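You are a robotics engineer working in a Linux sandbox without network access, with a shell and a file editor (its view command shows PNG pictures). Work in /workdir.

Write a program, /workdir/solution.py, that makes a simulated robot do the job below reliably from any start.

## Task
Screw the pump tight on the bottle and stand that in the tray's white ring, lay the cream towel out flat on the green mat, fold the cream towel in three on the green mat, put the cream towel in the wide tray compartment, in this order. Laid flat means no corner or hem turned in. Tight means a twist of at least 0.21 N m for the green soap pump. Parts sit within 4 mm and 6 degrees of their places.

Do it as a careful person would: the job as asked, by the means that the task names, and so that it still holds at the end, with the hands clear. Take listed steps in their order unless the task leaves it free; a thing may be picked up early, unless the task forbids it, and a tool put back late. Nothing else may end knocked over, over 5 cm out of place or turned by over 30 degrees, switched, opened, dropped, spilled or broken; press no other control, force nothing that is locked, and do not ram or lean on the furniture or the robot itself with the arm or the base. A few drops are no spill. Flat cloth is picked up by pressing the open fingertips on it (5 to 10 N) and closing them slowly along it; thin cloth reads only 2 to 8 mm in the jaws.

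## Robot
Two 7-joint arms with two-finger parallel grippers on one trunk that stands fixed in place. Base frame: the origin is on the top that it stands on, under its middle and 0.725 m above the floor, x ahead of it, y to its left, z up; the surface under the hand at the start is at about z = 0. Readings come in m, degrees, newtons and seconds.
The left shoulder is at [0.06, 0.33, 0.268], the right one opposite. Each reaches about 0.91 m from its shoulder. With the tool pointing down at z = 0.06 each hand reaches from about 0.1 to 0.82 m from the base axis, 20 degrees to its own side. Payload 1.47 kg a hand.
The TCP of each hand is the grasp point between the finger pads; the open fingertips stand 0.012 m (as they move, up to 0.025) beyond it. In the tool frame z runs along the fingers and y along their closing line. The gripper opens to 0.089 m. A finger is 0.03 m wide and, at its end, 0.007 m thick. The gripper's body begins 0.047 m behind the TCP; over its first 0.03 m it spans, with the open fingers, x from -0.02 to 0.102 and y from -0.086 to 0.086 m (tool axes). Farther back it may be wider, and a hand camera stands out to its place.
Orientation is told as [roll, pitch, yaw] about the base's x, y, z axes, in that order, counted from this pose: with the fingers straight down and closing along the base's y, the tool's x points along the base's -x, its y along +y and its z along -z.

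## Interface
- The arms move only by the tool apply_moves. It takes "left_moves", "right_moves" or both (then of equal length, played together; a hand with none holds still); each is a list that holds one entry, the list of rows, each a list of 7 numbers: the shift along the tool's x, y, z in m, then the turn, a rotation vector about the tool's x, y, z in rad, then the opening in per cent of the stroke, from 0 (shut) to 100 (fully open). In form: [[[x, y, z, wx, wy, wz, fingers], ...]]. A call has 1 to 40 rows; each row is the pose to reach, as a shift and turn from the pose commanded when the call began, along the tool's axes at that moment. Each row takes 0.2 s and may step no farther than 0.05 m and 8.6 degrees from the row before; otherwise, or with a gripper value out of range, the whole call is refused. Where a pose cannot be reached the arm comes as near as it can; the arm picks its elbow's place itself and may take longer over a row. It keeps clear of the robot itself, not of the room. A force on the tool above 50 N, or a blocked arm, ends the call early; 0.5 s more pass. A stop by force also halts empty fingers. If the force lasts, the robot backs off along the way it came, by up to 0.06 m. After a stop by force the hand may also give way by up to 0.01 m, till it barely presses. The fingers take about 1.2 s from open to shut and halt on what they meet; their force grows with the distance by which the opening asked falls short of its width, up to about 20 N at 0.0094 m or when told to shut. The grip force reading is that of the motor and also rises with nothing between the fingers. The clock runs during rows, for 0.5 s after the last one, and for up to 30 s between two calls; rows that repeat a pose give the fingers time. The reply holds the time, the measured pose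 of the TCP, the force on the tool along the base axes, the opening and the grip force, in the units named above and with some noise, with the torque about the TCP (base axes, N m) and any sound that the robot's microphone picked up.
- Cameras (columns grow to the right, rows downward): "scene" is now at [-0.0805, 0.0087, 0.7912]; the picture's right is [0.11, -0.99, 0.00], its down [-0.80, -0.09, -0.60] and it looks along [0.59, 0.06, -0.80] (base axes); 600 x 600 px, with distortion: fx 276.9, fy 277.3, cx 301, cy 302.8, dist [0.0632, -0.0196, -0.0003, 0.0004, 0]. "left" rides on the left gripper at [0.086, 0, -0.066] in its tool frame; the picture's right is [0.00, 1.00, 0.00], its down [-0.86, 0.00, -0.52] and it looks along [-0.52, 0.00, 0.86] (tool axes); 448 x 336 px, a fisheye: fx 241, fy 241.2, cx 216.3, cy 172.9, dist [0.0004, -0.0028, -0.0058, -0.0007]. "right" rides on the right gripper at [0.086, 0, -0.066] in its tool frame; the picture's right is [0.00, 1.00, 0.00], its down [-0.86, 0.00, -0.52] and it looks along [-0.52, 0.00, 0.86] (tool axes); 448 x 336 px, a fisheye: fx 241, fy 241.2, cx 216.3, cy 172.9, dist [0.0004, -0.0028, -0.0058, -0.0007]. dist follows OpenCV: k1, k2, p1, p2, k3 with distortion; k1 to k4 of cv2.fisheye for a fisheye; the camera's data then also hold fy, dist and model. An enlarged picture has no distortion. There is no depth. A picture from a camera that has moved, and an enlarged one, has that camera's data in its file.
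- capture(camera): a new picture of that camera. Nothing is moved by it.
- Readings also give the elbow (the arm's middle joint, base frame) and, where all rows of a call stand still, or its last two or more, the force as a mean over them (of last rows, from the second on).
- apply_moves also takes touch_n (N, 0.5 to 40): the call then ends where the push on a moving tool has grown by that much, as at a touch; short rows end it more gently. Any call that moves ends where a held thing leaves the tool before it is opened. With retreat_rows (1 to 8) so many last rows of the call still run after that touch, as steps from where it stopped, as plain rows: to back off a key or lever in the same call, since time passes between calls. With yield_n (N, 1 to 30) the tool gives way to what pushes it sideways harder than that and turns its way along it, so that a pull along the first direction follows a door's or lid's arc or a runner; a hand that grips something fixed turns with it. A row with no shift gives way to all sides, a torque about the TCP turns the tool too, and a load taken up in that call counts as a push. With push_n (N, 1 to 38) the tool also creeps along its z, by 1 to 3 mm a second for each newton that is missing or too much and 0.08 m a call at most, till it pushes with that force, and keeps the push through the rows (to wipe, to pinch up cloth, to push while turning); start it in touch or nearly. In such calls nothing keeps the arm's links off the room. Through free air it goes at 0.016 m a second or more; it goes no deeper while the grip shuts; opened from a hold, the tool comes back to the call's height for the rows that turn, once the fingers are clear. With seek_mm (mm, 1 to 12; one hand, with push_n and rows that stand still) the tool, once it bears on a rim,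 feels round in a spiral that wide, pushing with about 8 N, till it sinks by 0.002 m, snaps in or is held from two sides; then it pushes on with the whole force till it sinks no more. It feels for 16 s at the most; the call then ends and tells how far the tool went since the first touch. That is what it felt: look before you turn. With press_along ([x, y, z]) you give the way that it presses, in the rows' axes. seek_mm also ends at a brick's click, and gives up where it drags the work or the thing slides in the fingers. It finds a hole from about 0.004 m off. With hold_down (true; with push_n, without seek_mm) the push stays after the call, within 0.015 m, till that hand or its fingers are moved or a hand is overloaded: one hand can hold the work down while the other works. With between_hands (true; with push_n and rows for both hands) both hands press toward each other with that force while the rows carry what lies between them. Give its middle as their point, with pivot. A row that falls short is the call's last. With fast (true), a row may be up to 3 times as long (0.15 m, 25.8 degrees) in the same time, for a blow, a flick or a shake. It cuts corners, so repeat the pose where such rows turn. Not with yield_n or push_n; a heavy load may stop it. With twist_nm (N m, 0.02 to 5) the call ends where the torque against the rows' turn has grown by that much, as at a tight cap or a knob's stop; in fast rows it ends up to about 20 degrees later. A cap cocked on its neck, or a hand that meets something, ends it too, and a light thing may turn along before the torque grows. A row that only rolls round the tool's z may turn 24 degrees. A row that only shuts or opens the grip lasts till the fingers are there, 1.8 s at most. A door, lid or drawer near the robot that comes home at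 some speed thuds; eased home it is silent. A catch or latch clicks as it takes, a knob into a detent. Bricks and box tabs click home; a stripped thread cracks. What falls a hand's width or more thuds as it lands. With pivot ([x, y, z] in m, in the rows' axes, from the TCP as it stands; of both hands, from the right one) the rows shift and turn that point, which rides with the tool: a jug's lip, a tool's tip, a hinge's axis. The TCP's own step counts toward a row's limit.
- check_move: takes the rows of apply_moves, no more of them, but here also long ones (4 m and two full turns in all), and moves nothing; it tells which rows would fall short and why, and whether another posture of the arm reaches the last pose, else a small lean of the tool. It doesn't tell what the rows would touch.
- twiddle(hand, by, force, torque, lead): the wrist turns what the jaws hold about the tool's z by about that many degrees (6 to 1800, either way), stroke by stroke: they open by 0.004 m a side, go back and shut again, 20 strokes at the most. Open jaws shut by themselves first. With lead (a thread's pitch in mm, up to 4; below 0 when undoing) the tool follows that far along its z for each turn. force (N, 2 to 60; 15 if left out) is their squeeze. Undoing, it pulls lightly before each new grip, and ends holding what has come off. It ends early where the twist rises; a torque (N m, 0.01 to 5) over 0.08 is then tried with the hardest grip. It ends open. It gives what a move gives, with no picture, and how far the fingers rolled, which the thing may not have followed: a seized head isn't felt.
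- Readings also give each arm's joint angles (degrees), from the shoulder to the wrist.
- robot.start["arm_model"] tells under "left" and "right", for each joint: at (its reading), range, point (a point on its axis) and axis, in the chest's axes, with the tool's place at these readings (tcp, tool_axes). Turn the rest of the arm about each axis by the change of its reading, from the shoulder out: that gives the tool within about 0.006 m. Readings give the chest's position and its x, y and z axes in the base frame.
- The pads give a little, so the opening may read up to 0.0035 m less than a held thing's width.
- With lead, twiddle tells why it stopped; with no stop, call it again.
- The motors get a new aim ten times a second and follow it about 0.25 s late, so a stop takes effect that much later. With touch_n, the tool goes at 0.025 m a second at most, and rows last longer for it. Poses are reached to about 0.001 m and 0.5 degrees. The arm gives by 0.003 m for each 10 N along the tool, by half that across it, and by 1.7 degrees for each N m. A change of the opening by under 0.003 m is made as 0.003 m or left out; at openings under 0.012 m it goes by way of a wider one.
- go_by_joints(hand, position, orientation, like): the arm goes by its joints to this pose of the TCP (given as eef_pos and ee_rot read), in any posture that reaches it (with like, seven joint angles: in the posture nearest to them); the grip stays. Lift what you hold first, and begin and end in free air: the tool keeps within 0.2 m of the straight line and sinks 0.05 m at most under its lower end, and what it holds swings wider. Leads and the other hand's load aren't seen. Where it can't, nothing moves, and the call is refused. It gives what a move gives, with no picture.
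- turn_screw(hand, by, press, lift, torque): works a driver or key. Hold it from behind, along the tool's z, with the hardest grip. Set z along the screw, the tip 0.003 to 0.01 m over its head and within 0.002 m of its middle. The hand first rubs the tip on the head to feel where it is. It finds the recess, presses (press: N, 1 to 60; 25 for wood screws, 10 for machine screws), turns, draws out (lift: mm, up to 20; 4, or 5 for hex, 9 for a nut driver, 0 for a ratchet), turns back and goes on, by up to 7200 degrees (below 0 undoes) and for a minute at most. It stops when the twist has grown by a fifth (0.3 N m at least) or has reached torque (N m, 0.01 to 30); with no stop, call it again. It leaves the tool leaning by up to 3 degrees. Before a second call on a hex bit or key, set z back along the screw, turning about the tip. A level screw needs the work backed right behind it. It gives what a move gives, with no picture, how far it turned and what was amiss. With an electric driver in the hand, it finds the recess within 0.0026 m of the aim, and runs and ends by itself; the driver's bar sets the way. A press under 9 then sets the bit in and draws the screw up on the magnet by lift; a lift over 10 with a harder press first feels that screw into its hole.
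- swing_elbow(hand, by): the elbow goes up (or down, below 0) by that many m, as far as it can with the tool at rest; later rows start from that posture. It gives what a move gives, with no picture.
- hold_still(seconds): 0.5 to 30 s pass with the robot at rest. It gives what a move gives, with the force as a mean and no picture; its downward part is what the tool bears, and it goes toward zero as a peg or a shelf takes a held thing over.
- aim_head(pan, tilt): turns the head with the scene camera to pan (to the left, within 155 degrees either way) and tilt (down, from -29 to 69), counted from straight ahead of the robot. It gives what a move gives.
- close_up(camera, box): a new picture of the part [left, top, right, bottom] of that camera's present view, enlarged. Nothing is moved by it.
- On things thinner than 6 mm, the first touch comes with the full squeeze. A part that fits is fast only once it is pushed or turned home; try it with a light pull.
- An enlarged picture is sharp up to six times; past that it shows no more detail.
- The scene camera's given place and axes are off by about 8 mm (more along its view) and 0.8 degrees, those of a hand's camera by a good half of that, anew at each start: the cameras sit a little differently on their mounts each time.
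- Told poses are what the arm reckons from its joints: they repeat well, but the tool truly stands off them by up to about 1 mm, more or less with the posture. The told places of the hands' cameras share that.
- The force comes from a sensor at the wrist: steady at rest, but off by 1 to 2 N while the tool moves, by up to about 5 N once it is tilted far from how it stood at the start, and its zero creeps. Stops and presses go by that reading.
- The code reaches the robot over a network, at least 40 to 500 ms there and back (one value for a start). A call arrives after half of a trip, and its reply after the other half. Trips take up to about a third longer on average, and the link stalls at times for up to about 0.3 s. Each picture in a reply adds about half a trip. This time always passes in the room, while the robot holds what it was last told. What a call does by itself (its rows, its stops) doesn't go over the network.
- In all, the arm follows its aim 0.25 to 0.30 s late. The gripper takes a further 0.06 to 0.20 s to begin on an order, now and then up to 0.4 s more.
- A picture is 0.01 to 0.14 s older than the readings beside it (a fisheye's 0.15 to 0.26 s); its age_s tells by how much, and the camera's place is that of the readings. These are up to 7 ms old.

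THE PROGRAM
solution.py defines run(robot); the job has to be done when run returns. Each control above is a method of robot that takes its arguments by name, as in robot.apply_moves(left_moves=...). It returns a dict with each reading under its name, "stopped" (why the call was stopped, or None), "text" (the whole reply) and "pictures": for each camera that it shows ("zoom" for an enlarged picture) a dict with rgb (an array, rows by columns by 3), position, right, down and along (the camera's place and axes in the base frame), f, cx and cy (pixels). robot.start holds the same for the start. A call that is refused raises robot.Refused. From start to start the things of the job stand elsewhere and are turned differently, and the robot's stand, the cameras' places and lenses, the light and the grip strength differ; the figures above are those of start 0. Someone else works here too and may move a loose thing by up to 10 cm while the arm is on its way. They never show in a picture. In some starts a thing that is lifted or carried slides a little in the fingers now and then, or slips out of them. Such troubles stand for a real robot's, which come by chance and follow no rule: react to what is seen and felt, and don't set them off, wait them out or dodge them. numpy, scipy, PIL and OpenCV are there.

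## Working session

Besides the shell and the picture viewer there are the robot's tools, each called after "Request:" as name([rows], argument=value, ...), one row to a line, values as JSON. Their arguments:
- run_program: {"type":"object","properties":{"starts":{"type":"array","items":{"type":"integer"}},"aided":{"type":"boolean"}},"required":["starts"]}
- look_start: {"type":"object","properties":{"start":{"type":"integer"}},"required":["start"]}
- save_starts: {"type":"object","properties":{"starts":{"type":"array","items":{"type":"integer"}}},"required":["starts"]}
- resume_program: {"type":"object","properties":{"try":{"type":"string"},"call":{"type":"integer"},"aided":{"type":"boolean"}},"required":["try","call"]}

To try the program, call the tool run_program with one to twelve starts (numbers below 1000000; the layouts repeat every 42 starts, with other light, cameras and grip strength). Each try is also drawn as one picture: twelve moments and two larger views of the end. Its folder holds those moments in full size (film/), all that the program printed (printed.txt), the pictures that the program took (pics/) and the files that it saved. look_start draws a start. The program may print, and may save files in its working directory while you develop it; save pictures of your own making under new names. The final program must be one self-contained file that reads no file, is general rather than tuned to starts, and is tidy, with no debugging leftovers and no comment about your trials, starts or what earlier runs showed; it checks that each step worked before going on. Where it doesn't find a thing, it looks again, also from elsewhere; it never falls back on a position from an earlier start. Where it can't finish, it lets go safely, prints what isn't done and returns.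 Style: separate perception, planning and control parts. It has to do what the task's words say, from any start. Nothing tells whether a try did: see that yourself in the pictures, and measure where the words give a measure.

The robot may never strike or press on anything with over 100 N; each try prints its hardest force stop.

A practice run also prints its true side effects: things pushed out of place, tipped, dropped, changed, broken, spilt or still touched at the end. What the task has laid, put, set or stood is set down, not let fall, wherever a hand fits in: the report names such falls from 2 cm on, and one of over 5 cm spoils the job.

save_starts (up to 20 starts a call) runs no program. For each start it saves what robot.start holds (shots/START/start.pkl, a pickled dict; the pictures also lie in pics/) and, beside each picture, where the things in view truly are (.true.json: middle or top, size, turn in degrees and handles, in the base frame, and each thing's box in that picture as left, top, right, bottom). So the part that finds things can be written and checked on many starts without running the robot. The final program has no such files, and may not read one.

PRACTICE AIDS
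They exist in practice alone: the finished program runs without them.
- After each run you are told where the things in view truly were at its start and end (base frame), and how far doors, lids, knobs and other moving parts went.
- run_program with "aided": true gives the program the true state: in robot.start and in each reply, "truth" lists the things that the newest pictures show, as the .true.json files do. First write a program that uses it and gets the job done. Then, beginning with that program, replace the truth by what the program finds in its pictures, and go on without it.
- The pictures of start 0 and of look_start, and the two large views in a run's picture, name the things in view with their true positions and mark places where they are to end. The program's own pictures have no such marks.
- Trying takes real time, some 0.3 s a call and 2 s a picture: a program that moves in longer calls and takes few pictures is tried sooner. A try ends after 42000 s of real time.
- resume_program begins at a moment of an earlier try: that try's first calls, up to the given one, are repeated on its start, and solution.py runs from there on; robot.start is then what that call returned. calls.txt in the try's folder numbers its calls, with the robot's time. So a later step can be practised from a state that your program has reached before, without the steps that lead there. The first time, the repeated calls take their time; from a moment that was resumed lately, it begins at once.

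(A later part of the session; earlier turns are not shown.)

```bash
cd /workdir; cat src/60_towel.py src/62_laundry.py
```

```text
# ---------------------------------------------------------------- the job: the towel

class Cloth:
    """The hands' skills with the towel."""

    def __init__(self, rig, eyes):
        self.rig, self.eyes, self.room, self.chooser = rig, eyes, rig.planner.room, Chooser(rig.planner)
        self.seen = None

    def look(self):
        """The towel's outline, seen with the arms out of the way."""
        for hand in HANDS + HANDS[:1]:
            self.rig.rest(hand)
        self.seen = self.eyes.find_towel()
        self.room.clutter.update(self.seen)
        return self.seen

    def still_there(self):
        if self.seen.has_moved(self.eyes.towel(self.seen.around)):
            raise Mishap("the towel has moved")

    def pinch(self, pinches, push=8):
        """Sets the fingertips of these hands on the cloth, then shuts them slowly along it."""
        rig = self.rig
        if not rig.follow({hand: [pinch.pose(0.055)] for hand, pinch in pinches.items()}, step=0.03,
                          grips={hand: percent(pinch.opening) for hand, pinch in pinches.items()}):
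            raise Mishap("the hands don't get down to the towel")
        for hand, pinch in pinches.items():
            rig.move(hand, pinch.pose(0.008), step=0.004, touch_n=3)
        for hand, pinch in pinches.items():
            grips = np.linspace(percent(pinch.opening), 0, 2 + int(pinch.opening / 0.016))[1:]
            rig.set_fingers([hand], *grips, push_n=push, press_along=(rig.pose(hand)[1].T @ -UP).tolist())
        rig.follow({hand: [(rig.pose(hand)[0] + UP * 0.008, rig.pose(hand)[1])] for hand in pinches})
        if not all(map(rig.holds, pinches)):
            raise Mishap("the fingers closed on nothing")

    def let_go(self, hands):
        rig = self.rig
        rig.set_fingers(hands, 50)
        rig.follow({hand: [(rig.pose(hand)[0] + UP * 0.08, rig.pose(hand)[1])] for hand in hands}, step=0.025)

    def carry(self, scripts, **options):
        """Moves hands that must get through and keep their hold on the cloth."""
        if not self.rig.follow(scripts, **options) or not all(map(self.rig.holds, scripts)):
            raise Mishap(self.rig.stopped() or "the towel was lost or a pose was out of reach")

    def take(self, plans, pinches):
        """Brings the hands over their places, one after the other, and pinches."""
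        for hand in pinches:
            self.rig.begin(hand, [plans[hand]], check=False)
        if len(pinches) > 1:
            self.still_there()
        self.pinch(pinches)

    def stretch(self, limit):
        """Draws the hands apart until the cloth is taut; gives the distance between them."""
        rig = self.rig
        (left, left_axes), (right, right_axes) = rig.pose("left"), rig.pose("right")
        more = unit(left - right) * (limit - np.linalg.norm(left - right)) / 2
        rig.follow({"left": [(left + more, left_axes)], "right": [(right - more, right_axes)]}, step=0.004, touch_n=3)
        return float(np.linalg.norm(rig.pose("left")[0] - rig.pose("right")[0]))

    def lay(self, lay, plans, stretch):
        """Lifts the towel with both hands, draws it taut and lays it down."""
        self.carry({hand: plans[hand].poses[2:-3] for hand in HANDS}, step=0.035, smooth=True)
        wider = lay.site.along * (self.stretch(lay.span + stretch) - 0.002 - lay.span) / 2
        self.carry({hand: [(p + wider * SIDE[hand], axes) for p, axes in plans[hand].poses[-3:]] for hand in HANDS},
                   step=0.02, smooth=True)
        self.let_go(HANDS)

    def lay_by_hem(self, sites, hems):
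        """Lays the towel out by one of the hems and gives the lay; None if the arms can't."""
        chosen = self.chooser.two([choice for hem in hems for choice in hem_lays(self.room, sites, hem)], self.rig.joints())
        if not chosen:
            return None
        lay, plans, pinches = chosen
        self.take(plans, pinches)
        self.lay(lay, plans, 0.012)
        return lay

    def lay_by_diagonal(self, sites, corner):
        """Trails the towel from a corner, takes the corner that trails last, and lays it doubled; gives that corner, or None."""
        rig = self.rig
        found = self.chooser.one(trails(self.room, sites, corner), rig.joints())
        if not found:
            return None
        trail, hand, plans, ways = found
        plan = rig.begin(hand, plans)
        held, tail, chosen = ways[plan.index].pinch, corner, None
        self.still_there()
        self.pinch({hand: held})
        self.carry({hand: plan.poses[2:4]}, step=0.035, smooth=True, rest=3)
        self.carry({hand: plan.poses[4:6]}, step=0.02, smooth=True)
        trailed = self.eyes.towel(trail.site.centre)
        if len(trailed.points):
            tail = trailed.far_end(at_height(rig.pose(hand)[0], 0.0), -trail.aside)
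            if trail.is_whole(tail.point):
                chosen = self.chooser.two(diagonal_lays(self.room, sites, trail, held, rig.pose(hand), tail), rig.joints(), [hand])
        if chosen:
            self.take(*chosen[1:])
            self.lay(*chosen[:2], 0.0)
        else:
            self.carry({hand: plan.poses[6:]}, step=0.025)
            self.let_go([hand])
            self.chooser.doubt += 0.5
        return tail

    def fold(self, boxes, flap, below):
        """Turns a flap over from the end that one of the boxes faces, and gives that box; None if the arms can't."""
        chosen = self.chooser.two([choice for box in boxes for choice in folds(self.room, self.seen, box, flap, below)], self.rig.joints())
        if not chosen:
            return None
        box, plans, pinches = chosen
        self.take(plans, pinches)
        self.carry({hand: plans[hand].poses[2:-2] for hand in HANDS}, step=0.015, step_angle=5)
        self.rig.set_fingers(HANDS, VAR["open"])
        self.rig.follow({hand: plans[hand].poses[-2:] for hand in HANDS}, step=0.012)
        return box

    def stow(self, packet):
        """Carries the folded towel into the compartment; False if no arm can."""
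        ways = stow_ways(self.room, packet)
        found = self.chooser.one([(0.0, packet, hand, lambda: ways) for hand in HANDS], self.rig.joints())
        if not found:
            return False
        hand = found[1]
        plan = self.rig.begin(hand, found[2])
        self.still_there()
        self.pinch({hand: ways[plan.index].pinch}, 10)
        self.carry({hand: plan.poses[2:4]}, step=0.02, smooth=True)
        self.carry({hand: plan.poses[4:6]}, step=0.025, step_angle=6, smooth=True, rest=3)
        self.carry({hand: plan.poses[6:-1]}, step=0.012)
        self.rig.set_fingers([hand], 55)
        self.rig.move(hand, plan.poses[-1], step=0.02)
        return True

    def free_hands(self):
        """Lowers the towel onto the mat if it is held, and lets go."""
        rig = self.rig
        self.chooser.doubt += 0.7
        holding = {hand: rig.pose(hand) for hand in HANDS if rig.holds(hand)}
        middle = np.mean([pose[0] for pose in holding.values()], 0) if holding else np.zeros(3)
        if middle[2] > 0.2:
            home = at_height(Sites(self.room, 0.05).best(DOUBLED_SIZE)[0][1].centre - middle, 0.0)
            rig.follow({hand: [(position + home, axes)] for hand, (position, axes) in holding.items()}, step=0.025, smooth=True)
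        if middle[2] > 0.07:
            rig.follow({hand: [(at_height(rig.pose(hand)[0], 0.06), rig.pose(hand)[1])] for hand in holding}, step=0.025)
        low = [hand for hand in HANDS if rig.pose(hand)[0][2] < 0.3 or hand in holding]
        if low:
            self.let_go(low)


VAR = {"fold": None, "tip": (30, 0), "sweep": True, "open": 25, "stow": (0.012, 90, 0.07, 0),
       "short": lambda pinch: 0.012 + (pinch.opening / 2 if pinch.twist % 180 else 0.015)}
THIRD = TOWEL_SIZE[0] / 3
LAYER = 0.006


class Laundry:
    """Lays the towel out, folds it in three and stows it; each step begins with a look at what the last one left."""

    def __init__(self, cloth):
        self.cloth, self.room = cloth, cloth.room
        self.folds, self.lays, self.stalls, self.best_share = 0, 0, 0, 0.0
        self.open_end = self.last_lay = self.tail = None

    def step(self):
        """Does what is next; True once the towel has been put in the tray."""
        seen = self.cloth.look()
        box = self.folded_box(seen)
        if self.folds == 2:
            if not self.cloth.stow(box):
                raise Failure("the folded towel can't be carried to the tray")
            return True
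        if self.folds == 1:
            folded = self.cloth.fold([box], box.size[0] - THIRD, 2 * LAYER)
        else:
            folded = self.lies_flat(seen) and self.cloth.fold([box, box.facing(box.yaw + 180)], THIRD, LAYER)
        if folded:
            self.folds, self.open_end = self.folds + 1, folded.yaw + 180
        else:
            self.folds = 0
            self.spread(seen)
        return False

    def folded_box(self, seen):
        """The rectangle that the towel fills; folds that don't show as they should no longer count."""
        box = seen.rectangle()
        filled = seen.share * TOWEL_SIZE.prod() / box.size.prod() > 0.88
        if self.folds == 2 and not (filled and np.all(np.abs(box.size - [0.265, 0.143]) < [0.025, 0.025])):
            self.folds, self.open_end = 1, self.open_end + 180
        if self.folds == 1:
            facing = box.facing(self.open_end)
            if filled and np.all(np.abs(facing.size - [0.283, 0.262]) < [0.028, 0.025]):
                return facing
            self.folds = 0
        return box

    def lies_flat(self, seen):
        box, sites = seen.rectangle(), Sites(self.room, 0.025)
        full = Box(box.centre, box.yaw, TOWEL_SIZE)
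        return (seen.share > 0.95 and seen.shortfall(full) < min(0.009 + 0.0015 * self.lays, 0.018)
                and sites.cost(full) < sites.best(TOWEL_SIZE)[0][0] + 8 + 2 * self.lays)

    def spread(self, seen):
        """Does the one thing that is likeliest to bring the towel nearer to lying flat."""
        cloth, loose = self.cloth, Sites(self.room, 0.05)
        self.stalls = 0 if seen.share > min(self.best_share + 0.03, 0.93) else self.stalls + 1
        self.best_share = max(self.best_share, seen.share)
        hems = seen.hems() if self.stalls < 2 and seen.share > 0.4 else []
        for hem in hems:
            hem.fault += self.last_lay is not None and hem.outward @ self.last_lay.onward > 0.8
        self.last_lay = cloth.lay_by_hem(Sites(self.room, 0.025) if seen.share > DOUBLED_SHARE else loose, hems[:3])
        if self.last_lay:
            self.lays += seen.share > 0.9
            return
        self.stalls, self.best_share = 0, 0.0
        tail = self.tail and seen.share < 0.5 and seen.nearest(self.tail.point, 0.02)
        for corner in ([tail] if tail else []) + seen.best_corners()[:4]:
            self.tail = cloth.lay_by_diagonal(loose, corner)
            if self.tail:
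                return
        raise Failure("the towel is out of reach")
```

```bash
cd /workdir; cat src/20_pic.py src/21_scene.py src/24_towel_see.py
```

```text
# ---------------------------------------------------------------- perception: pictures

# Hues of the surfaces under neutral light, as log(red / green) and log(blue / green).
MAT, TABLE, TRAY, TOWEL, WHITE, PUMP, OTHER_HUE = range(7)
HUES = np.array([(-0.42, -0.22), (-0.20, 0.16), (0.155, -0.345), (0.03, -0.125), (0.0, 0.01), (-1.0, -0.9)])


def hue_of(rgb):
    level = np.log(np.asarray(rgb, np.float32) + 3.0)
    return np.stack([level[..., 0] - level[..., 1], level[..., 2] - level[..., 1]], -1)


def colour_cast(pictures):
    """The shift of hue that the light and a camera add, judged from the mat, the table and the tray."""
    pixels = np.concatenate([cv2.blur(p.rgb, (5, 5))[::3, ::3].reshape(-1, 3) for p in pictures])
    hues = hue_of(pixels[pixels.max(-1) > 35])
    counts = np.histogram2d(*hues.T, bins=200, range=[[-1.005, 0.995]] * 2)[0]
    density = np.sqrt(ndimage.gaussian_filter(counts, 2.5))
    shifts = np.stack(np.indices((57, 57)), -1).reshape(-1, 2) * 0.01 - 0.28
    mat, table, tray = (ndimage.map_coordinates(density, ((shifts + HUES[k] + 1) * 100).T, order=1) for k in (MAT, TABLE, TRAY))
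    return shifts[np.argmax(np.sqrt(mat * table) + 0.3 * tray)]


class Picture:
    """A picture with its camera."""

    def __init__(self, data, cast=(0.0, 0.0)):
        self.data, self.cast = data, np.asarray(cast, np.float32)
        self.rgb, self.f = data["rgb"], data["f"]
        self.position = np.asarray(data["position"], float)
        self.axes = np.array([data["right"], data["down"], data["along"]], float).T
        self.focal = np.array([data["f"], data.get("fy", data["f"])])
        self.middle = np.array([data["cx"], data["cy"]])
        self.dist, self.fisheye = data.get("dist"), data.get("model") == "fisheye"

    def placed(self, position, axes):
        place = {"position": position, "right": axes[:, 0], "down": axes[:, 1], "along": axes[:, 2]}
        return Picture({**self.data, **place}, self.cast)

    def carried(self, change, shift):
        """The same camera after a rigid motion."""
        return self.placed(change @ self.position + shift, change @ self.axes)

    def project(self, points):
        x, y, z = np.moveaxis((np.asarray(points, float) - self.position) @ self.axes, -1, 0)
        k = self.dist
        if self.fisheye:
            radius = np.hypot(x, y) + 1e-12
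            angle = np.arctan2(radius, z)
            square = np.minimum(angle, 1.3) ** 2
            scale = angle * (1 + square * (k[0] + square * (k[1] + square * (k[2] + square * k[3])))) / radius
            u, v = x * scale, y * scale
        else:
            u, v = x / np.maximum(z, 1e-3), y / np.maximum(z, 1e-3)
            if k is not None:
                square = np.minimum(u * u + v * v, 2.5)
                scale = 1 + square * (k[0] + square * (k[1] + square * k[4]))
                u, v = (u * scale + 2 * k[2] * u * v + k[3] * (square + 2 * u * u),
                        v * scale + 2 * k[3] * u * v + k[2] * (square + 2 * v * v))
        return np.stack([u, v], -1) * self.focal + self.middle

    def sample(self, points, image=None):
        """Values seen at a grid of points; zero where they are out of view."""
        uv = np.clip(self.project(points), -1e4, 1e4).astype(np.float32)
        image = self.rgb.astype(np.float32) if image is None else image
        return cv2.remap(image, uv[..., 0], uv[..., 1], cv2.INTER_LINEAR)

    def hues(self, colours):
        return hue_of(colours) - self.cast

    def surfaces(self, colours):
        """Which surface each colour belongs to."""
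        hues = self.hues(colours)
        distance = np.linalg.norm(hues[..., None, :] - HUES, axis=-1)
        kind = np.where((distance.min(-1) < 0.16) & (colours.max(-1) > 24), distance.argmin(-1), OTHER_HUE)
        return np.where((hues[..., 0] < -0.62) & (hues[..., 1] < -0.55) & (colours[..., 1] > 18), PUMP, kind)


class TopView:
    """A picture laid on a level plane: rows run along x, columns along y."""

    def __init__(self, picture, centre, radius, cell, height=0.0):
        self.picture, self.cell = picture, cell
        ticks = np.arange(-round(radius / cell), round(radius / cell) + 1) * cell
        self.origin = np.array([centre[0] + ticks[0], centre[1] + ticks[0], height])
        self.points = self.place(np.stack(np.indices((len(ticks), len(ticks))), -1))
        self.colours = picture.sample(self.points, cv2.GaussianBlur(picture.rgb.astype(np.float32), (0, 0), 0.8))
        self.kind = picture.surfaces(self.colours)

    def place(self, cells):
        cells = np.asarray(cells, float)
        return self.origin + np.concatenate([cells * self.cell, 0 * cells[..., :1]], -1)

    def at(self, field, points):
        cells = (np.asarray(points)[..., :2] - self.origin[:2]) / self.cell
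        return ndimage.map_coordinates(field, np.moveaxis(cells, -1, 0), order=1)


def behind_balls(eye, points, balls):
    """Which points have one of the balls (x, y, z, radius) between them and the eye."""
    sight, hidden = unit(points - eye).astype(np.float32), np.zeros(points.shape[:-1], bool)
    for ball in balls:
        offset = ball[:3] - eye
        hidden |= sight @ offset.astype(np.float32) > np.sqrt(max(offset @ offset - ball[3] ** 2, 0.0))
    return hidden


# ---------------------------------------------------------------- perception: the mat, the tray and the cameras

MAT_SIZE = np.array([0.5, 0.4])
TRAY_SIZE = np.array([0.26, 0.32])
TRAY_HEIGHT = 0.02
TRAY_FLOOR = 0.005
MOUNT_ERROR = {"scene": (0.008, 0.014), "left": (0.0045, 0.008), "right": (0.0045, 0.008)}
ARM_ERROR = (0.0005, 0.001)


def find_rectangle(pictures, size, height, inside, outside):
    """The rectangle that best parts one surface from those around it, and the share of it that was seen."""
    cell, votes = 0.005, 0.0
    for picture in pictures:
        view = TopView(picture, [0.35, 0.0], 0.8, cell, height)
        votes = votes + np.float32(view.kind == inside) - np.float32(np.isin(view.kind, outside))
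    votes = np.clip(votes, -1, 1).astype(np.float32)
    offsets = np.stack(np.indices((141, 141)), -1) * cell - 0.35
    found = []
    for yaw in range(0, 180, 3):
        depth = Box([0, 0], yaw, size).distance(offsets)
        shape = np.float32(depth < 0) - np.float32((depth >= 0) & (depth < 0.03))
        score = cv2.filter2D(votes, -1, shape, borderType=cv2.BORDER_CONSTANT)
        found.append((score.max(), yaw, np.unravel_index(score.argmax(), score.shape)))
    _, yaw, peak = max(found)
    box = Box(view.place(peak), yaw, size)
    return box, float(np.mean(votes[box.distance(view.points) < 0]))


def sides(box):
    """Middle, outward normal and length of each side."""
    return [(box.centre + sign * normal * depth / 2, sign * normal, length) for sign in (1, -1)
            for normal, depth, length in ((box.along, *box.size), (box.across, *box.size[::-1]))]


def edge_points(picture, middle, normal, length, reach, inside, outside):
    """Points along a side, within `reach` of it, where one surface gives way to another."""
    along = np.linspace(-0.5, 0.5, 31)[:, None, None] * (length - 0.035) * np.cross(UP, normal)
    across = np.linspace(-1, 1, 61)[:, None] * (reach + 0.008) * normal
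    grid = middle + along + across
    colours = sum(picture.sample(grid + np.cross(UP, normal) * shift) for shift in (-0.003, 0, 0.003)) / 3
    kind, span, points = picture.surfaces(colours), int(round(30 * 0.008 / (reach + 0.008))), []
    for row, kinds, line in zip(colours, kind, grid):
        fit = np.cumsum(kinds == inside) - np.cumsum(np.isin(kinds, outside))
        k = int(np.mean(np.flatnonzero(fit == fit.max())))
        if not span <= k < len(row) - span:
            continue
        before, after = slice(k - span, k - span // 2), slice(k + span // 2 + 1, k + span + 1)
        if np.all(kinds[before] == inside) and np.all(np.isin(kinds[after], outside)):
            a, b = row[before].mean(0), row[after].mean(0)
            share = (row[k - span:k + span + 1] - b) @ (a - b) / ((a - b) @ (a - b))
            points.append(line[k - span] + (line[1] - line[0]) * (share.sum() - 0.5))
    return np.array(points).reshape(-1, 3)


def corrected(picture, mount, error):
    """The picture with its camera shifted and turned by an error that is given in the mount's axes."""
    change = Rotation.from_rotvec(mount @ error[3:]).as_matrix()
    return picture.placed(picture.position + mount @ error[:3], change @ picture.axes)


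def calibrate(shots, mat):
    """Fits the mat's place and each camera's mounting error to the mat's edges in (camera, mount, picture) shots."""
    cameras = list(MOUNT_ERROR)
    spread = np.concatenate([[0.05, 0.05, 5.0]] + [np.repeat(MOUNT_ERROR[c], 3) for c in cameras]
                            + [np.repeat(ARM_ERROR, 3)] * len(shots))

    def unpack(x):
        x = x * spread
        errors = x[3:].reshape(-1, 6)
        placed = [corrected(picture, mount, errors[cameras.index(camera)] + errors[3 + i])
                  for i, (camera, mount, picture) in enumerate(shots)]
        return Box(mat.centre[:2] + x[:2], mat.yaw + x[2], mat.size), dict(zip(cameras, errors)), placed

    def misses(x, rays):
        box, _, placed = unpack(x)
        out = [x]
        for picture, seen in zip(placed, rays):
            for (middle, normal, _), ray in zip(sides(box), seen):
                plane = unit(np.cross(middle - picture.position, np.cross(UP, normal)))
                miss = ray @ picture.axes.T @ plane / 0.0012
                out.append(miss / (1 + miss ** 2 / 4) ** 0.35)
        return np.concatenate(out)

    x = np.zeros(len(spread))
    for reach in (0.035, 0.012, 0.006):
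        box, _, placed = unpack(x)
        rays = [[unit(edge_points(p, *side, reach, MAT, [TABLE]) - p.position) @ p.axes for side in sides(box)]
                for p in placed]
        x = optimize.least_squares(misses, x, args=(rays,), max_nfev=12).x
    return unpack(x)[:2]


def refine_tray(pictures, tray):
    """Fits the tray to its outline, which is the top of a wall seen from within and the foot of one seen from outside."""
    for reach in (0.016, 0.006):
        rows, misses = [np.diag([0.02, 0.02, 0.002])], [np.zeros(3)]
        for picture, (middle, normal, length) in itertools.product(pictures, sides(tray)):
            height = 0.0 if (picture.position - middle) @ normal > 0 else TRAY_HEIGHT
            points = edge_points(picture, middle + UP * height, normal, length - 0.02, reach, TRAY, [MAT, TABLE])
            lever = np.cross(points - tray.centre, normal)[:, 2]
            rows.append(np.column_stack([np.tile(normal[:2], (len(points), 1)), lever]))
            misses.append((points - middle) @ normal)
        rows, misses = np.vstack(rows), np.concatenate(misses)
        step = optimize.least_squares(lambda x: rows @ x - misses, np.zeros(3), loss="soft_l1", f_scale=0.001).x
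        tray = Box(tray.centre[:2] + step[:2], tray.yaw + np.degrees(step[2]), tray.size)
    return tray


# ---------------------------------------------------------------- perception: the towel

DOUBLED_SHARE = 0.72


class Corner:
    """A point of the towel's outline; `inward` is the bearing that halves its angle."""

    def __init__(self, point, inward, angle=90.0, fault=0.0, index=0):
        self.point, self.inward, self.angle, self.fault, self.index = at_height(point, 0.0), inward, angle, fault, index


class Hem:
    """A side of the towel between two corners; the cloth lies to the left of the way from the first to the second."""

    def __init__(self, first, second, long):
        self.corners, self.long, self.fault = (first, second), long, 0.0
        self.along = unit(second.point - first.point)
        self.outward = np.cross(self.along, UP)
        self.length, self.depth = TOWEL_SIZE if long else TOWEL_SIZE[::-1]


def fit_line(points):
    """Middle, direction and roughness of the line through level points."""
    middle = points.mean(0)
    _, spread, axes = np.linalg.svd(points[:, :2] - middle[:2], full_matrices=False)
    direction = at_height(axes[0], 0.0)
    return middle, direction * np.sign(direction @ (points[-1] - points[0])), spread[1] / np.sqrt(len(points))


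class Outline:
    """The towel as seen from above: the share of its area that shows, its counter-clockwise outline and the corners on that."""

    STEP = 0.002

    def __init__(self, picture, centre, radius, hidden=None, height=0.004):
        self.view = view = TopView(picture, centre, radius, 0.0015, height)
        self.around = centre
        self.share, self.points, self.corners, self.mask = 0.0, np.zeros((0, 3)), [], np.zeros(view.kind.shape, bool)
        hues = picture.hues(cv2.GaussianBlur(view.colours, (0, 0), 1.0)) - HUES[TOWEL]
        bright = view.colours.max(-1) > 24
        cloth = bright & (hues[..., 0] > -0.19) & (hues[..., 0] < 0.12) & (np.abs(hues[..., 1] + 0.015) < 0.095)
        unseen = ~cloth & ~np.isin(view.kind, (MAT, TABLE, TRAY))
        if hidden is not None:
            unseen |= hidden(view.points)
            cloth &= ~unseen
        self.unseen = ndimage.binary_opening(unseen, iterations=4)
        labels, count = ndimage.label(ndimage.binary_opening(cloth, iterations=2))
        if not count:
            return
        cloth = labels == 1 + np.argmax(np.bincount(labels.ravel())[1:])
        hull = cv2.fillConvexPoly(np.zeros(cloth.shape, np.uint8), cv2.convexHull(np.argwhere(cloth)[:, ::-1].copy()), 1)
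        self.mask = ndimage.binary_fill_holes(ndimage.binary_closing(cloth | (hull.astype(bool) & self.unseen), iterations=2))
        border = max(cv2.findContours(self.mask.astype(np.uint8), cv2.RETR_EXTERNAL, cv2.CHAIN_APPROX_NONE)[0], key=len)
        self.share = self.mask.sum() * view.cell ** 2 / TOWEL_SIZE.prod()
        if self.share > 0.01:
            self._trace(view.place(border[:, 0, ::-1]) * [1, 1, 0])
            self._find_corners()

    def _trace(self, points):
        points = ndimage.gaussian_filter1d(points, 1.0, axis=0, mode="wrap")
        if np.cross(points, np.roll(points, -1, 0))[:, 2].sum() < 0:
            points = points[::-1]
        run = np.r_[0, np.cumsum(np.linalg.norm(np.diff(points, axis=0), axis=1))]
        self.points = np.stack([np.interp(np.arange(0, run[-1], self.STEP), run, p) for p in points.T], 1)

    def section(self, first, last):
        return self.points[np.arange(first, first + (last - first) % len(self.points) + 1) % len(self.points)]

    def _find_corners(self):
        ahead, behind = (np.roll(self.points, -k, 0) - self.points for k in (12, -12))
        angles = np.degrees(np.arctan2(np.cross(ahead, behind)[:, 2], np.sum(ahead * behind, 1))) % 360
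        doubtful = ndimage.binary_dilation(self.unseen, iterations=5).astype(np.float32)
        for i in np.flatnonzero((angles == ndimage.minimum_filter1d(angles, 17, mode="wrap")) & (angles < 140)):
            (a, back, rough_a), (b, on, rough_b) = fit_line(self.section(i - 20, i - 3)[::-1]), fit_line(self.section(i + 3, i + 20))
            angle = (bearing(back) - bearing(on)) % 360
            tip = self.points[i]
            meeting = a + back * np.cross(b - a, on)[2] / (np.cross(back, on)[2] + 1e-9)
            blunt = min(np.linalg.norm(meeting - tip), 0.02)
            fault = np.sqrt(((angle - 87) / 24) ** 2 + (rough_a ** 2 + rough_b ** 2) / 0.0016 ** 2 + (blunt / 0.007) ** 2)
            fault += 3 * self.view.at(doubtful, self.section(i - 6, i + 6)).max()
            point = meeting if blunt < 0.006 else tip
            self.corners.append(Corner(point, bearing(on) + angle / 2, angle, fault, i))

    def best_corners(self):
        """Corners in the order in which they are likely to be the towel's own: clean, and standing out."""
        middle = self.points.mean(0)
        return sorted(self.corners, key=lambda c: c.fault - 8 * np.linalg.norm(c.point - middle))

    def nearest(self, point, within):
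        near = [c for c in self.corners if np.linalg.norm(c.point - at_height(point, 0)) < within]
        return min(near, key=lambda c: np.linalg.norm(c.point - at_height(point, 0)) + 0.004 * c.fault, default=None)

    def hems(self):
        """Whole hems that lie open along the outline, the cleanest first.

        On a towel that lies doubled along its diagonal, only a short hem from a clean corner to one of its ends counts."""
        doubled, hems = self.share < DOUBLED_SHARE, []
        extent = {c: np.linalg.norm(self.points - c.point, axis=1).max() for c in self.corners}
        for a, b in itertools.permutations(self.corners, 2):
            chord, line = b.point - a.point, self.section(a.index, b.index)
            length, dent = np.linalg.norm(chord), np.cross(unit(chord), line - a.point)[:, 2]
            hem = Hem(a, b, length > TOWEL_SIZE.mean())
            lack, (inner, outer) = hem.length - length, sorted((a, b), key=extent.get)
            if not (-0.015 < lack < 0.07 and np.abs(dent).max() < 0.13 * length and len(line) * self.STEP < 1.15 * length):
                continue
            hem.fault = 80 * dent.max() - 40 * dent.min() + 50 * max(lack - 0.005, 0)
            if doubled and not hem.long and inner.fault < 1.6 and extent[outer] > max(0.4, max(extent.values()) - 0.025):
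                hem.fault += 3 * inner.fault
                hems.append(hem)
            elif not doubled and min(a.fault, b.fault) < 1.6:
                hem.fault += min(a.fault, 2.5) + min(b.fault, 2.5)
                hems.append(hem)
        return sorted(hems, key=lambda hem: hem.fault)

    def far_end(self, start, way):
        """The end of the towel that lies farthest from a point, roughly in a given direction."""
        offsets = self.points - start
        index = int(np.argmax(np.linalg.norm(offsets, axis=1) + offsets @ unit(way)))
        tip = self.points[index]
        body = self.view.points[self.mask] * [1, 1, 0]
        inward = bearing(body[np.linalg.norm(body - tip, axis=1) < 0.06].mean(0) - tip)
        corner = self.nearest(tip, 0.012)
        return corner if corner and corner.fault < 1.6 else Corner(tip, inward, 60.0, 3.0, index)

    def rectangle(self):
        """The rectangle that fits the outline, its length first and pointing to the left."""
        (x, y), size, yaw = cv2.minAreaRect(self.points[:, :2].astype(np.float32) * 1000)
        box = Box([x / 1000, y / 1000], yaw, np.array(size) / 1000)
        for _ in range(3):
            local = box.local(self.points)
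            excess = np.abs(local) - box.size / 2
            axis, rows = excess.argmax(1), np.arange(len(local))
            sign = np.sign(local[rows, axis])
            slopes = np.zeros((len(local), 5))
            slopes[rows, axis], slopes[rows, 2 + axis] = sign, 0.5
            slopes[:, 4] = -sign * np.where(axis == 0, local[:, 1], -local[:, 0])
            step = optimize.least_squares(lambda s: slopes @ s - excess.max(1), np.zeros(5), loss="soft_l1", f_scale=0.003).x
            box = Box(box.world(*step[:2]), box.yaw + np.degrees(step[4]), box.size + step[2:4])
        yaw = box.yaw + (90 if box.size[1] > box.size[0] else 0)
        return Box(box.centre, 90 + wrap(yaw - 90, 180), np.sort(box.size)[::-1])

    def tips(self, box):
        """The points of the outline that stand out farthest towards a box's corners, in the order of these."""
        tips = []
        for corner in box.corners():
            way = unit(np.sign(box.local(corner)) @ [box.along, box.across])
            index = int(np.argmax(self.points @ way))
            found = self.nearest(self.points[index], 0.008)
            tips.append(Corner(found.point if found else self.points[index], bearing(-way), index=index))
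        return tips

    def shortfall(self, box):
        """How far the worst place of a box's outline is from the towel's."""
        rim = np.linspace(box.corners(), np.roll(box.corners(), 1, 0), 12).reshape(-1, 1, 3)
        return np.linalg.norm(rim - self.points, axis=-1).min(1).max()

    def has_moved(self, later):
        """Whether a later view from the same camera shows bare mat where the towel lay."""
        bared = self.mask & ~self.unseen & (later.view.kind == MAT) & ~later.unseen
        return ndimage.binary_erosion(bared, iterations=3).sum() * self.view.cell ** 2 > 3e-4


class Clutter:
    """How far each place on the table is from the things that stand around the mat."""

    def __init__(self, mat, tray, pictures):
        self.centre, self.free = mat.centre, False
        for picture in pictures:
            self.add(picture)
        self.free |= (mat.distance(self.view.points) < 0.003) | (tray.distance(self.view.points) < 0.03)
        self._measure()

    def add(self, picture):
        self.view = TopView(picture, self.centre, 0.6, 0.005)
        self.free = self.free | ndimage.binary_opening(np.isin(self.view.kind, (MAT, TABLE)), iterations=2)

    def update(self, outline):
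        """Takes in a new picture; where the towel lies there is no clutter."""
        self.add(outline.view.picture)
        self.free |= outline.view.at(ndimage.binary_dilation(outline.mask, iterations=5).astype(np.float32), self.view.points) > 0.5
        self._measure()

    def _measure(self):
        free = ndimage.binary_closing(self.free, iterations=2)
        self.field = (ndimage.distance_transform_edt(free) - ndimage.distance_transform_edt(~free)) * self.view.cell

    def distance(self, points):
        return self.view.at(self.field, points)
```

```bash
cd /workdir; cat src/30_arm.py src/35_plan.py src/40_rig.py
```

```text
# ---------------------------------------------------------------- planning: the arms

# Balls that cover the right arm: (link, x, y, z, radius), from the shoulder with all joints at zero.
ARM_BALLS = np.array([
    (0, 0, 0, -0.235, 0.060), (0, 0, 0, -0.160, 0.052), (1, 0, 0, -0.080, 0.052), (1, 0, 0, 0.000, 0.058),
    (2, 0, 0.085, 0.000, 0.055), (2, 0, 0.080, 0.105, 0.052), (2, 0, 0, 0.130, 0.055), (2, 0, 0, 0.210, 0.050),
    (3, 0.045, 0, 0.285, 0.062), (4, 0.050, -0.085, 0.293, 0.052), (4, -0.010, -0.075, 0.385, 0.050),
    (4, -0.025, 0, 0.420, 0.050), (4, -0.025, 0, 0.490, 0.046), (5, -0.025, -0.050, 0.555, 0.042),
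    (5, -0.025, -0.055, 0.635, 0.044), (6, -0.025, 0.010, 0.635, 0.048), (6, -0.101, 0, 0.635, 0.048),
    (6, -0.101, 0, 0.705, 0.044)])
# Balls that cover a gripper and its camera: (x, y, z, radius) in the tool frame.
HAND_BALLS = np.array([
    (0, 0, -0.125, 0.040), (0, 0, -0.075, 0.030), (0.048, 0, -0.095, 0.022), (0.084, 0, -0.073, 0.024),
    (0, 0.050, -0.062, 0.022), (0, -0.050, -0.062, 0.022), (0, 0.025, -0.020, 0.017), (0, -0.025, -0.020, 0.017)])
BALL_RADII = np.r_[ARM_BALLS[:, 4], HAND_BALLS[:, 3]]
KEPT_RADII = BALL_RADII + 0.017 * (np.arange(len(BALL_RADII)) < 4)          # as the other arm has to keep off them
FIRST_HAND_BALL = len(ARM_BALLS)
FIRST_WRIST_BALL = FIRST_HAND_BALL - 4
FIRST_ELBOW_BALL = 8
# The head's pole with its bracket: (x, y, z, radius).
POLE_BALLS = np.array([(0, 0, 0.03, 0.045), (0, 0, 0.09, 0.04), (0.04, 0, 0.125, 0.026)]
                      + [(-0.01 - 0.17 * z, 0, z, 0.028) for z in np.arange(0.18, 0.7, 0.05)]
                      + [(-0.13, 0, 0.78, 0.09)])
READY_POSTURE = np.radians([0, -32, 0, 118, 0, 94, 0])
REST_POSTURE = np.radians([0, -32, 0, 100, 0, 40, 0])


def ball_gaps(a, radii_a, b, radii_b):
    """Smallest gap between two sets of balls; the leading axes are batches."""
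    distance = np.linalg.norm(a[..., :, None, :] - b[..., None, :, :], axis=-1)
    return (distance - radii_a[:, None] - radii_b[None, :]).min(axis=(-1, -2))


class Arm:
    """Kinematics of one arm. Every method works on a batch of joint vectors."""

    def __init__(self, start, hand):
        model = start["arm_model"][hand]
        chest, origin = np.array(start["chest axes"]).T, np.array(start["chest position"])
        self.hand = hand
        self.limits = np.radians(model["range"])
        self.balls_at_zero = np.zeros((len(ARM_BALLS), 3))
        self._describe(np.array(model["point"]) @ chest.T + origin, np.array(model["axis"]) @ chest.T,
                       chest @ model["tcp"] + origin, chest @ np.array(model["tool_axes"]).T)
        tcp, axes, points, directions, _ = self.forward(-np.radians([model["at"]]))
        self._describe(points[0], directions[0], tcp[0], axes[0])
        self.shoulder = self.points[0]
        self.balls_at_zero = self.shoulder + ARM_BALLS[:, 1:4] * [1, -SIDE[hand], 1]

    def _describe(self, points, directions, tcp, axes):
        self.points, self.directions, self.tcp = points, unit(directions), tcp
        self.axes = Rotation.from_matrix(axes).as_matrix()
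        self.cross = np.array([np.cross(np.eye(3), d) for d in self.directions])

    def forward(self, q):
        """TCP, tool axes, joint points, joint axes and the frames of the links."""
        rotation, shift = np.tile(np.eye(3), (len(q), 1, 1)), np.zeros((len(q), 3))
        points, directions, frames = [], [], []
        for i, k in enumerate(self.cross):
            frames.append((rotation, shift))
            points.append(rotation @ self.points[i] + shift)
            directions.append(rotation @ self.directions[i])
            angle = q[:, i, None, None]
            rotation = rotation @ (np.eye(3) + np.sin(angle) * k + (1 - np.cos(angle)) * (k @ k))
            shift = points[-1] - rotation @ self.points[i]
        return rotation @ self.tcp + shift, rotation @ self.axes, np.stack(points, 1), np.stack(directions, 1), frames

    def balls(self, q):
        tcp, axes, _, _, frames = self.forward(q)
        arm = [frames[int(link)][0] @ centre + frames[int(link)][1]
               for link, centre in zip(ARM_BALLS[:, 0], self.balls_at_zero)]
        hand = tcp[:, None] + HAND_BALLS[:, :3] @ axes.transpose(0, 2, 1)
        return np.concatenate([np.stack(arm, 1), hand], 1)

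    def solve(self, q, position, axes, rounds):
        """Least joint motion from q towards a pose; gives the joints and the miss that is left."""
        for _ in range(rounds):
            tcp, now, points, directions, _ = self.forward(q)
            spin = Rotation.from_matrix(axes @ now.transpose(0, 2, 1)).as_rotvec()
            error = np.concatenate([position - tcp, 0.25 * spin], 1)
            jacobian = np.concatenate([np.cross(directions, tcp[:, None] - points), 0.25 * directions], 2)
            gram = jacobian.transpose(0, 2, 1) @ jacobian + 2e-4 * np.eye(6)
            change = (jacobian @ np.linalg.solve(gram, error[..., None]))[..., 0]
            q = q + change / np.maximum(1.0, np.abs(change).max(1, keepdims=True) / 0.5)
        return q, np.linalg.norm(error, axis=1)

    def postures(self, positions, axes):
        """Postures with the elbow swung variously for each pose, and the pose that each belongs to."""
        swings = np.radians([-100, -70, -40, -15, 15, 40, 70, 100])
        owner = np.repeat(np.arange(len(positions)), len(swings))
        swing = np.tile(swings, len(positions))
        positions, axes = positions[owner], axes[owner]
        wrist = positions - 0.2 * axes[:, :, 2] - self.shoulder
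        sense = self.directions[0, 2]
        azimuth = np.arctan2(wrist[:, 1], wrist[:, 0])
        roll = np.arctan2(axes[:, 1, 0], axes[:, 0, 0]) - azimuth
        far = np.clip((np.linalg.norm(wrist[:, :2], axis=1) - 0.3) / 0.35, 0, 1)
        q = np.stack([sense * (azimuth + swing * (1 - 0.7 * far)), -0.6 + 1.2 * far, -sense * swing * 0.8,
                      2.3 - 1.5 * far, 0 * far, 1.3 + 0 * far, -sense * wrap(roll, 2 * np.pi)], 1)
        q, miss = self.solve(q, positions, axes, 24)
        q = wrap(q, 2 * np.pi)
        good = (miss < 1e-3) & (self.room_in_joints(q) > 0.03) & (np.abs(q[:, 4]) < 2.6)
        return q[good], owner[good]

    def room_in_joints(self, q):
        room = np.minimum(q - self.limits[:, 0], self.limits[:, 1] - q)
        return np.minimum(room.min(1), q[:, 3] - 0.12)

    def clearance(self, balls):
        """Smallest gap of the arm to itself, the pole and the table."""
        radii, elbow, wrist, hand = BALL_RADII, FIRST_ELBOW_BALL, FIRST_WRIST_BALL, FIRST_HAND_BALL
        gaps = [ball_gaps(balls[:, wrist:], radii[wrist:], balls[:, :elbow], radii[:elbow]),
                ball_gaps(balls[:, hand:], radii[hand:], balls[:, elbow:wrist + 2], radii[elbow:wrist + 2]) + 0.01,
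                ball_gaps(balls[:, 4:], radii[4:], POLE_BALLS[:, :3], POLE_BALLS[:, 3]),
                (balls[:, 4:hand, 2] - radii[4:hand]).min(1) - 0.01,
                (balls[:, hand:-2, 2] - radii[hand:-2]).min(1) + 0.005]
        return np.min(gaps, axis=0)


# ---------------------------------------------------------------- planning: motions

class Room:
    """Where the arms may go: low over the known work area only, and clear of the things in it."""

    SAFE_HEIGHT = 0.36
    LOW_HEIGHT = 0.05

    def __init__(self):
        self.mat = self.tray = self.clutter = None
        self.things = {}

    def floor(self, point):
        """The point on the tray's floor or on the table that lies under a point."""
        return at_height(point, TRAY_FLOOR if self.tray.distance(point) < 0 else 0.0)

    def gap(self, balls, ignore=()):
        centres, radii = balls[:, 4:], BALL_RADII[4:]
        x, y, z = centres[..., 0], centres[..., 1], centres[..., 2] - radii
        within = np.minimum(0.62 - np.abs(y) - radii, 0.95 - x - radii)
        low = np.minimum(np.minimum(0.43 - x - radii, x - radii + 0.17), z - self.LOW_HEIGHT)
        if self.mat is not None:
            off = self.mat.distance(centres)
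            low = np.maximum(low, np.maximum(0.06 - off, np.minimum(0.11 - off - radii, z - self.LOW_HEIGHT)))
        if self.tray is not None:
            near = 0.33 - self.tray.distance(centres) - radii
            low = np.maximum(low, near)
            if abs(self.tray.centre[1]) > 0.25:
                within = np.where(y * self.tray.centre[1] > 0, np.maximum(within, near), within)
        gaps = [within.min(1), np.maximum(low, z - self.SAFE_HEIGHT).min(1)]
        if self.tray is not None:
            gaps.append(np.maximum(self.tray.distance(centres) - radii, z - 0.015)[:, :-2].min(1))
        if self.clutter is not None:
            gaps.append(np.maximum(self.clutter.distance(centres) - radii, z - 0.04).min(1))
        for name, thing in self.things.items():
            if name not in ignore:
                gaps.append(ball_gaps(centres, radii, thing[:, :3], thing[:, 3]))
        return np.min(gaps, axis=0)


class Plan:
    """One chosen way through a script: its number, its poses and the joints along them; `stops` ties these together."""

    def __init__(self, index, poses, joints, merit, counts):
        self.index, self.poses, self.joints, self.merit = index, poses, joints, merit
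        self.stops = np.cumsum([0] + counts)


class Planner:
    """Chooses among scripts (lists of tool poses) by rehearsing them on the model of the arms."""

    def __init__(self, start, room):
        self.arms = {hand: Arm(start, hand) for hand in HANDS}
        self.room = room

    @staticmethod
    def _counts(*script_sets):
        return [max(steps_between(s[i], s[i + 1], 0.07, 16.0) for scripts in script_sets for s in scripts)
                for i in range(len(script_sets[0][0]) - 1)]

    def _rehearse(self, hand, scripts, counts, now, from_here, costs, ignore, other):
        """Feasible runs of the scripts, best first: script numbers, joints, balls and merits."""
        arm = self.arms[hand]
        paths = [s[:1] + [pose for a, b, n in zip(s, s[1:], counts) for pose in interpolate(a, b, n)] for s in scripts]
        positions = np.array([[pose[0] for pose in path] for path in paths])
        axes = np.array([[pose[1] for pose in path] for path in paths])
        if from_here:
            q, owner = np.tile(now, (len(scripts), 1)), np.arange(len(scripts))
        else:
            q, owner = arm.postures(positions[:, 0], axes[:, 0])
        other_balls = None if other is None else self.arms[OTHER[hand]].balls(other[None])[0]
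        joints, balls = np.zeros((len(q), 0, 7)), np.zeros((len(q), 0, len(BALL_RADII), 3))
        ease = np.tile([1.0, 1.0], (len(q), 1))
        for k in range(positions.shape[1]):
            if not len(q):
                break
            q, miss = arm.solve(q, positions[owner, k], axes[owner, k], 4 if k else 8)
            b = arm.balls(q)
            gap = np.minimum(arm.clearance(b), self.room.gap(b, ignore))
            if other_balls is not None:
                gap = np.minimum(gap, ball_gaps(b, BALL_RADII, other_balls, KEPT_RADII))
            if k or not from_here:
                ease = np.minimum(ease, np.stack([gap, arm.room_in_joints(q)], 1))
            keep = (miss < 0.004) & (ease[:, 0] > 0) & (ease[:, 1] > 0.01)
            joints, balls = np.concatenate([joints, q[:, None]], 1)[keep], np.concatenate([balls, b[:, None]], 1)[keep]
            q, owner, ease = q[keep], owner[keep], ease[keep]
        if not len(q):
            return owner, joints, balls, np.zeros(0)
        merit = (40 * np.minimum(ease[:, 0], 0.035) + 3 * np.minimum(ease[:, 1], 0.35) + 25 * np.minimum(ease[:, 1] - 0.1, 0)
                 + 4 * np.minimum(balls[:, :, FIRST_ELBOW_BALL, 2].min(1), 0.52)
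                 - 0.12 * np.linalg.norm(joints[:, 0] - now, axis=1) - np.asarray(costs)[owner])
        order = np.argsort(-merit)
        return owner[order], joints[order], balls[order], merit[order]

    def one(self, hand, scripts, now, costs=None, from_here=False, ignore=()):
        """Plans for one hand, best first, while the other arm stays where it is."""
        costs = np.zeros(len(scripts)) if costs is None else costs
        counts = self._counts(scripts)
        owner, joints, _, merit = self._rehearse(hand, scripts, counts, now[hand], from_here, costs, ignore, now[OTHER[hand]])
        return [Plan(int(i), scripts[i], q, m, counts) for i, q, m in zip(owner, joints, merit)]

    def both(self, scripts, now, costs=None, from_here=(), ignore=()):
        """The best pair of plans for both hands moving together, or None."""
        counts = self._counts(*scripts.values())
        runs = {}
        for hand in HANDS:
            cost = np.zeros(len(scripts[hand])) if costs is None else costs[hand]
            run = self._rehearse(hand, scripts[hand], counts, now[hand], hand in from_here, cost, ignore, None)
            if not len(run[0]):
                return None
            spread = np.argsort([np.sum(run[0][:i] == script) for i, script in enumerate(run[0])], kind="stable")
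            runs[hand] = [part[spread[:36]] for part in run]
        left, right = runs["left"], runs["right"]
        first = FIRST_ELBOW_BALL
        outer = slice(first, None)
        gaps = np.array([ball_gaps(b[None, :, outer], BALL_RADII[outer], right[2][:, :, outer], BALL_RADII[outer]).min(1)
                         for b in left[2]])
        for hand, shape in (("left", (-1, 1)), ("right", (1, -1))):
            base = runs[OTHER[hand]][2][0, 0, :first]
            gaps = np.minimum(gaps, ball_gaps(runs[hand][2], BALL_RADII, base, BALL_RADII[:first]).min(1).reshape(shape))
        merit = np.where(gaps > 0, left[3][:, None] + right[3][None, :] + 60 * np.minimum(gaps, 0.04), -np.inf)
        best = np.unravel_index(np.argmax(merit), merit.shape)
        if not np.isfinite(merit[best]):
            return None
        return {hand: Plan(int(runs[hand][0][i]), scripts[hand][runs[hand][0][i]], runs[hand][1][i], merit[best], counts)
                for hand, i in zip(HANDS, best)}

    def swing_gap(self, hand, start, goal, other, ignore=()):
        """Smallest gap on the way when all joints go evenly from one posture to another."""
        arm = self.arms[hand]
        balls = arm.balls(np.linspace(start, goal, 24)[1:-1])
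        other_balls = self.arms[OTHER[hand]].balls(other[None])[0]
        return min(arm.clearance(balls).min(), self.room.gap(balls, ignore).min(),
                   ball_gaps(balls, BALL_RADII, other_balls, BALL_RADII).min())

    def route(self, hand, goal, now, ignore=(), detour=False):
        """Postures that lead to the goal posture: straight if that is clear, else by a higher way, else none."""
        arm, start, other = self.arms[hand], now[hand], now[OTHER[hand]]
        if not detour and self.swing_gap(hand, start, goal, other, ignore) > 0.012:
            return [goal]
        ends = np.array([start, goal])
        tcp, axes = arm.forward(ends)[:2]
        raised, _ = arm.solve(ends, np.column_stack([tcp[:, :2], np.maximum(tcp[:, 2] + 0.05, 0.36)]), axes, 12)
        raised = np.where(arm.room_in_joints(raised)[:, None] > 0, raised, ends)
        rests = [np.r_[READY_POSTURE[:6], roll] for roll in (0.0, np.clip(start[6], -2, 2), np.clip(goal[6], -2, 2))]
        routes = [] if detour else [[], [raised[0]], [raised[1]], [raised[0], raised[1]]]
        routes += [[rest] for rest in rests] + [[raised[0], rest, raised[1]] for rest in rests]
        gaps = np.array([min(self.swing_gap(hand, a, b, other, ignore) for a, b in zip([start] + stops, stops + [goal]))
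                         for stops in routes])
        best = np.argmax(np.minimum(gaps, 0.015) - 0.001 * np.array([len(stops) for stops in routes]))
        return routes[best] + [goal] if gaps[best] > min(0.0, self.swing_gap(hand, start, start, other, ignore)) - 0.003 else []

    def legs(self, hand, start, goal):
        """Postures on the even way from one to another, so many that the tool goes fairly straight between them."""
        for count in range(1, 6):
            way = self.arms[hand].forward(np.linspace(start, goal, 8 * count + 1))[0]
            parts = [way[8 * k:8 * k + 9] for k in range(count)]
            if all(np.linalg.norm(part - np.linspace(part[0], part[-1], 9), axis=1).max() < 0.16
                   and part[:, 2].min() > part[[0, -1], 2].min() - 0.035 for part in parts):
                break
        return np.linspace(start, goal, count + 1)[1:]

    def reachable(self, hand, plans, now):
        """The best of the plans to whose beginning there is a route, or None."""
        return next((plan for plan in plans[:1] + plans[1:24:4] if self.route(hand, plan.joints[0], now)), None)


# ---------------------------------------------------------------- control

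def percent(opening):
    return float(np.clip(100 * opening / STROKE, 0, 100))


def tip_reach(opening):
    """How far the fingertips stand beyond the TCP."""
    return float(np.interp(opening, [0, 0.03, 0.058, 0.08, 0.089], [0.025, 0.0245, 0.0215, 0.0160, 0.012]))


class Rig:
    """The robot, commanded in the base frame."""

    def __init__(self, robot, planner):
        self.robot, self.planner = robot, planner
        self.reply = robot.start
        self.grip = {hand: 100.0 if self.gap(hand) > 0.02 else 0.0 for hand in HANDS}

    def pose(self, hand):
        return np.array(self.reply[hand + "_eef_pos"]), axes_from_reading(self.reply[hand + "_ee_rot"])

    def gap(self, hand):
        return self.reply[hand + "_finger_gap"]

    def holds(self, hand):
        return self.grip[hand] == 0 and self.gap(hand) > 0.0015

    def force(self, hand):
        return np.array(self.reply[hand + "_force"])

    def torque(self, hand):
        return np.array(self.reply[hand + "_wrist_torque"])

    def joints(self):
        return {hand: np.radians(self.reply[hand + "_joint angles"]) for hand in HANDS}

    def stopped(self):
        return self.reply["stopped"] or ""

    def lost_hold(self):
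        return "left the tool" in self.stopped()

    def fell_short(self):
        return "out of reach" in self.reply["text"]

    def aim_head(self, pan, tilt):
        self.reply = self.robot.aim_head(pan=pan, tilt=tilt)

    def wait(self, seconds):
        self.reply = self.robot.hold_still(seconds=seconds)

    def send(self, rows, **options):
        """Plays rows that are given in the tool frames; False if the call ended early."""
        self.reply = self.robot.apply_moves(**{hand + "_moves": [r] for hand, r in rows.items()}, **options)
        for hand, r in rows.items():
            self.grip[hand] = r[-1][6]
        return not (self.stopped() or self.fell_short())

    def _rows(self, hand, poses, grip):
        (origin, axes), rows, last = self.pose(hand), [], np.zeros(3)
        for position, target in poses:
            spin = Rotation.from_matrix(axes.T @ target).as_rotvec()
            if np.linalg.norm(spin - last) > np.pi:
                spin -= 2 * np.pi * unit(spin)
            rows.append([*map(float, axes.T @ (position - origin)), *map(float, spin), grip])
            last = spin
        return rows

    def follow(self, scripts, step=0.04, step_angle=7.5, grips=None, rest=0, smooth=False, **options):
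        """Takes each hand through its list of poses, together; False if they didn't get through."""
        ways = {hand: [self.pose(hand)] + list(poses) for hand, poses in scripts.items()}
        counts = [max(steps_between(way[i], way[i + 1], step, step_angle) for way in ways.values())
                  for i in range(len(next(iter(scripts.values()))))]
        tracks = {hand: [pose for a, b, n in zip(way, way[1:], counts) for pose in interpolate(a, b, n)] + way[-1:] * rest
                  for hand, way in ways.items()}
        if smooth:
            tracks = {hand: smoothed(ways[hand][0], track) for hand, track in tracks.items()}
        grips = {**self.grip, **(grips or {})}
        first, holding, alarms = 0, list(filter(self.holds, scripts)), 0
        while first < max(map(len, tracks.values())):
            part = {hand: track[first:first + 40] for hand, track in tracks.items()}
            if self.send({hand: self._rows(hand, poses, grips[hand]) for hand, poses in part.items()}, **options):
                first += 40
            elif self.lost_hold() and all(map(self.holds, holding)) and alarms < 3:
                off = sum(np.linalg.norm([p - self.pose(hand)[0] for p, _ in poses], axis=1) for hand, poses in part.items())
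                first, alarms = first + int(off.argmin()), alarms + 1
            else:
                return False
        return True

    def move(self, hand, *poses, grip=None, **options):
        return self.follow({hand: poses}, grips=None if grip is None else {hand: grip}, **options)

    def carry(self, hand, *poses, **options):
        """Moves a hand that must get through, and must keep what it holds."""
        if not self.move(hand, *poses, **options):
            raise Mishap(self.stopped() or "a pose was out of reach")

    def shift(self, hand, offset, **options):
        position, axes = self.pose(hand)
        return self.move(hand, (position + offset, axes), **options)

    def set_fingers(self, hands, *grips, **options):
        """Opens or shuts through the given openings (per cent) with the tools at rest."""
        return self.send({hand: [[0.0] * 6 + [float(g)] for g in grips] for hand in hands}, **options)

    def in_reach(self, scripts):
        """Whether the robot itself expects to get through these poses."""
        rows = {hand + "_moves": [self._rows(hand, poses, self.grip[hand])] for hand, poses in scripts.items()}
        try:
            return "fall short" not in self.robot.check_move(**rows)["text"]
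        except self.robot.Refused:
            return True

    def _swing(self, hand, posture):
        for q in self.planner.legs(hand, self.joints()[hand], posture):
            tcp, axes = self.planner.arms[hand].forward(q[None])[:2]
            try:
                self.reply = self.robot.go_by_joints(hand=hand, position=tcp[0].tolist(), like=np.degrees(q).tolist(),
                                                     orientation=reading_from_axes(axes[0]).tolist())
            except self.robot.Refused:
                return False
            if self.stopped():
                raise Mishap(self.stopped())
        return True

    def swing_to(self, hand, posture, ignore=()):
        """Goes by the joints to a posture, in free air."""
        if np.abs(posture - self.joints()[hand]).max() < 0.02:
            return True
        for detour in (False, True):
            route = self.planner.route(hand, posture, self.joints(), ignore, detour)
            if not route or all(self._swing(hand, q) for q in route):
                return bool(route)
        return False

    def begin(self, hand, plans, ignore=(), check=True):
        """Brings the hand to the first pose of the best plan that it can go through with, and gives that plan."""
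        for plan in plans[:1] + plans[1:24:4]:
            if self.swing_to(hand, plan.joints[0], ignore):
                if not check or len(plan.poses) == 1 or self.in_reach({hand: plan.poses[1:]}):
                    return plan
        raise Mishap(f"the {hand} arm finds no way")

    def rest(self, hand):
        return self.swing_to(hand, REST_POSTURE)

    def settle(self, hand):
        """Lets the hand stand for as long as its camera lags."""
        self.set_fingers([hand], self.grip[hand])

    def set_down(self, hand, lowest=0.02):
        """Lowers what a hand holds until it meets something, lets go and lifts the hand."""
        if self.holds(hand):
            position, axes = self.pose(hand)
            self.move(hand, (at_height(position, lowest), axes), step=0.003, touch_n=2.5)
        self.set_fingers([hand], 50, 100)
        position, axes = self.pose(hand)
        if position[2] < 0.2:
            back = position - axes[:, 2] * 0.06
            self.move(hand, (back, axes), (at_height(back, max(back[2], 0.22)), axes), step=0.03)
```

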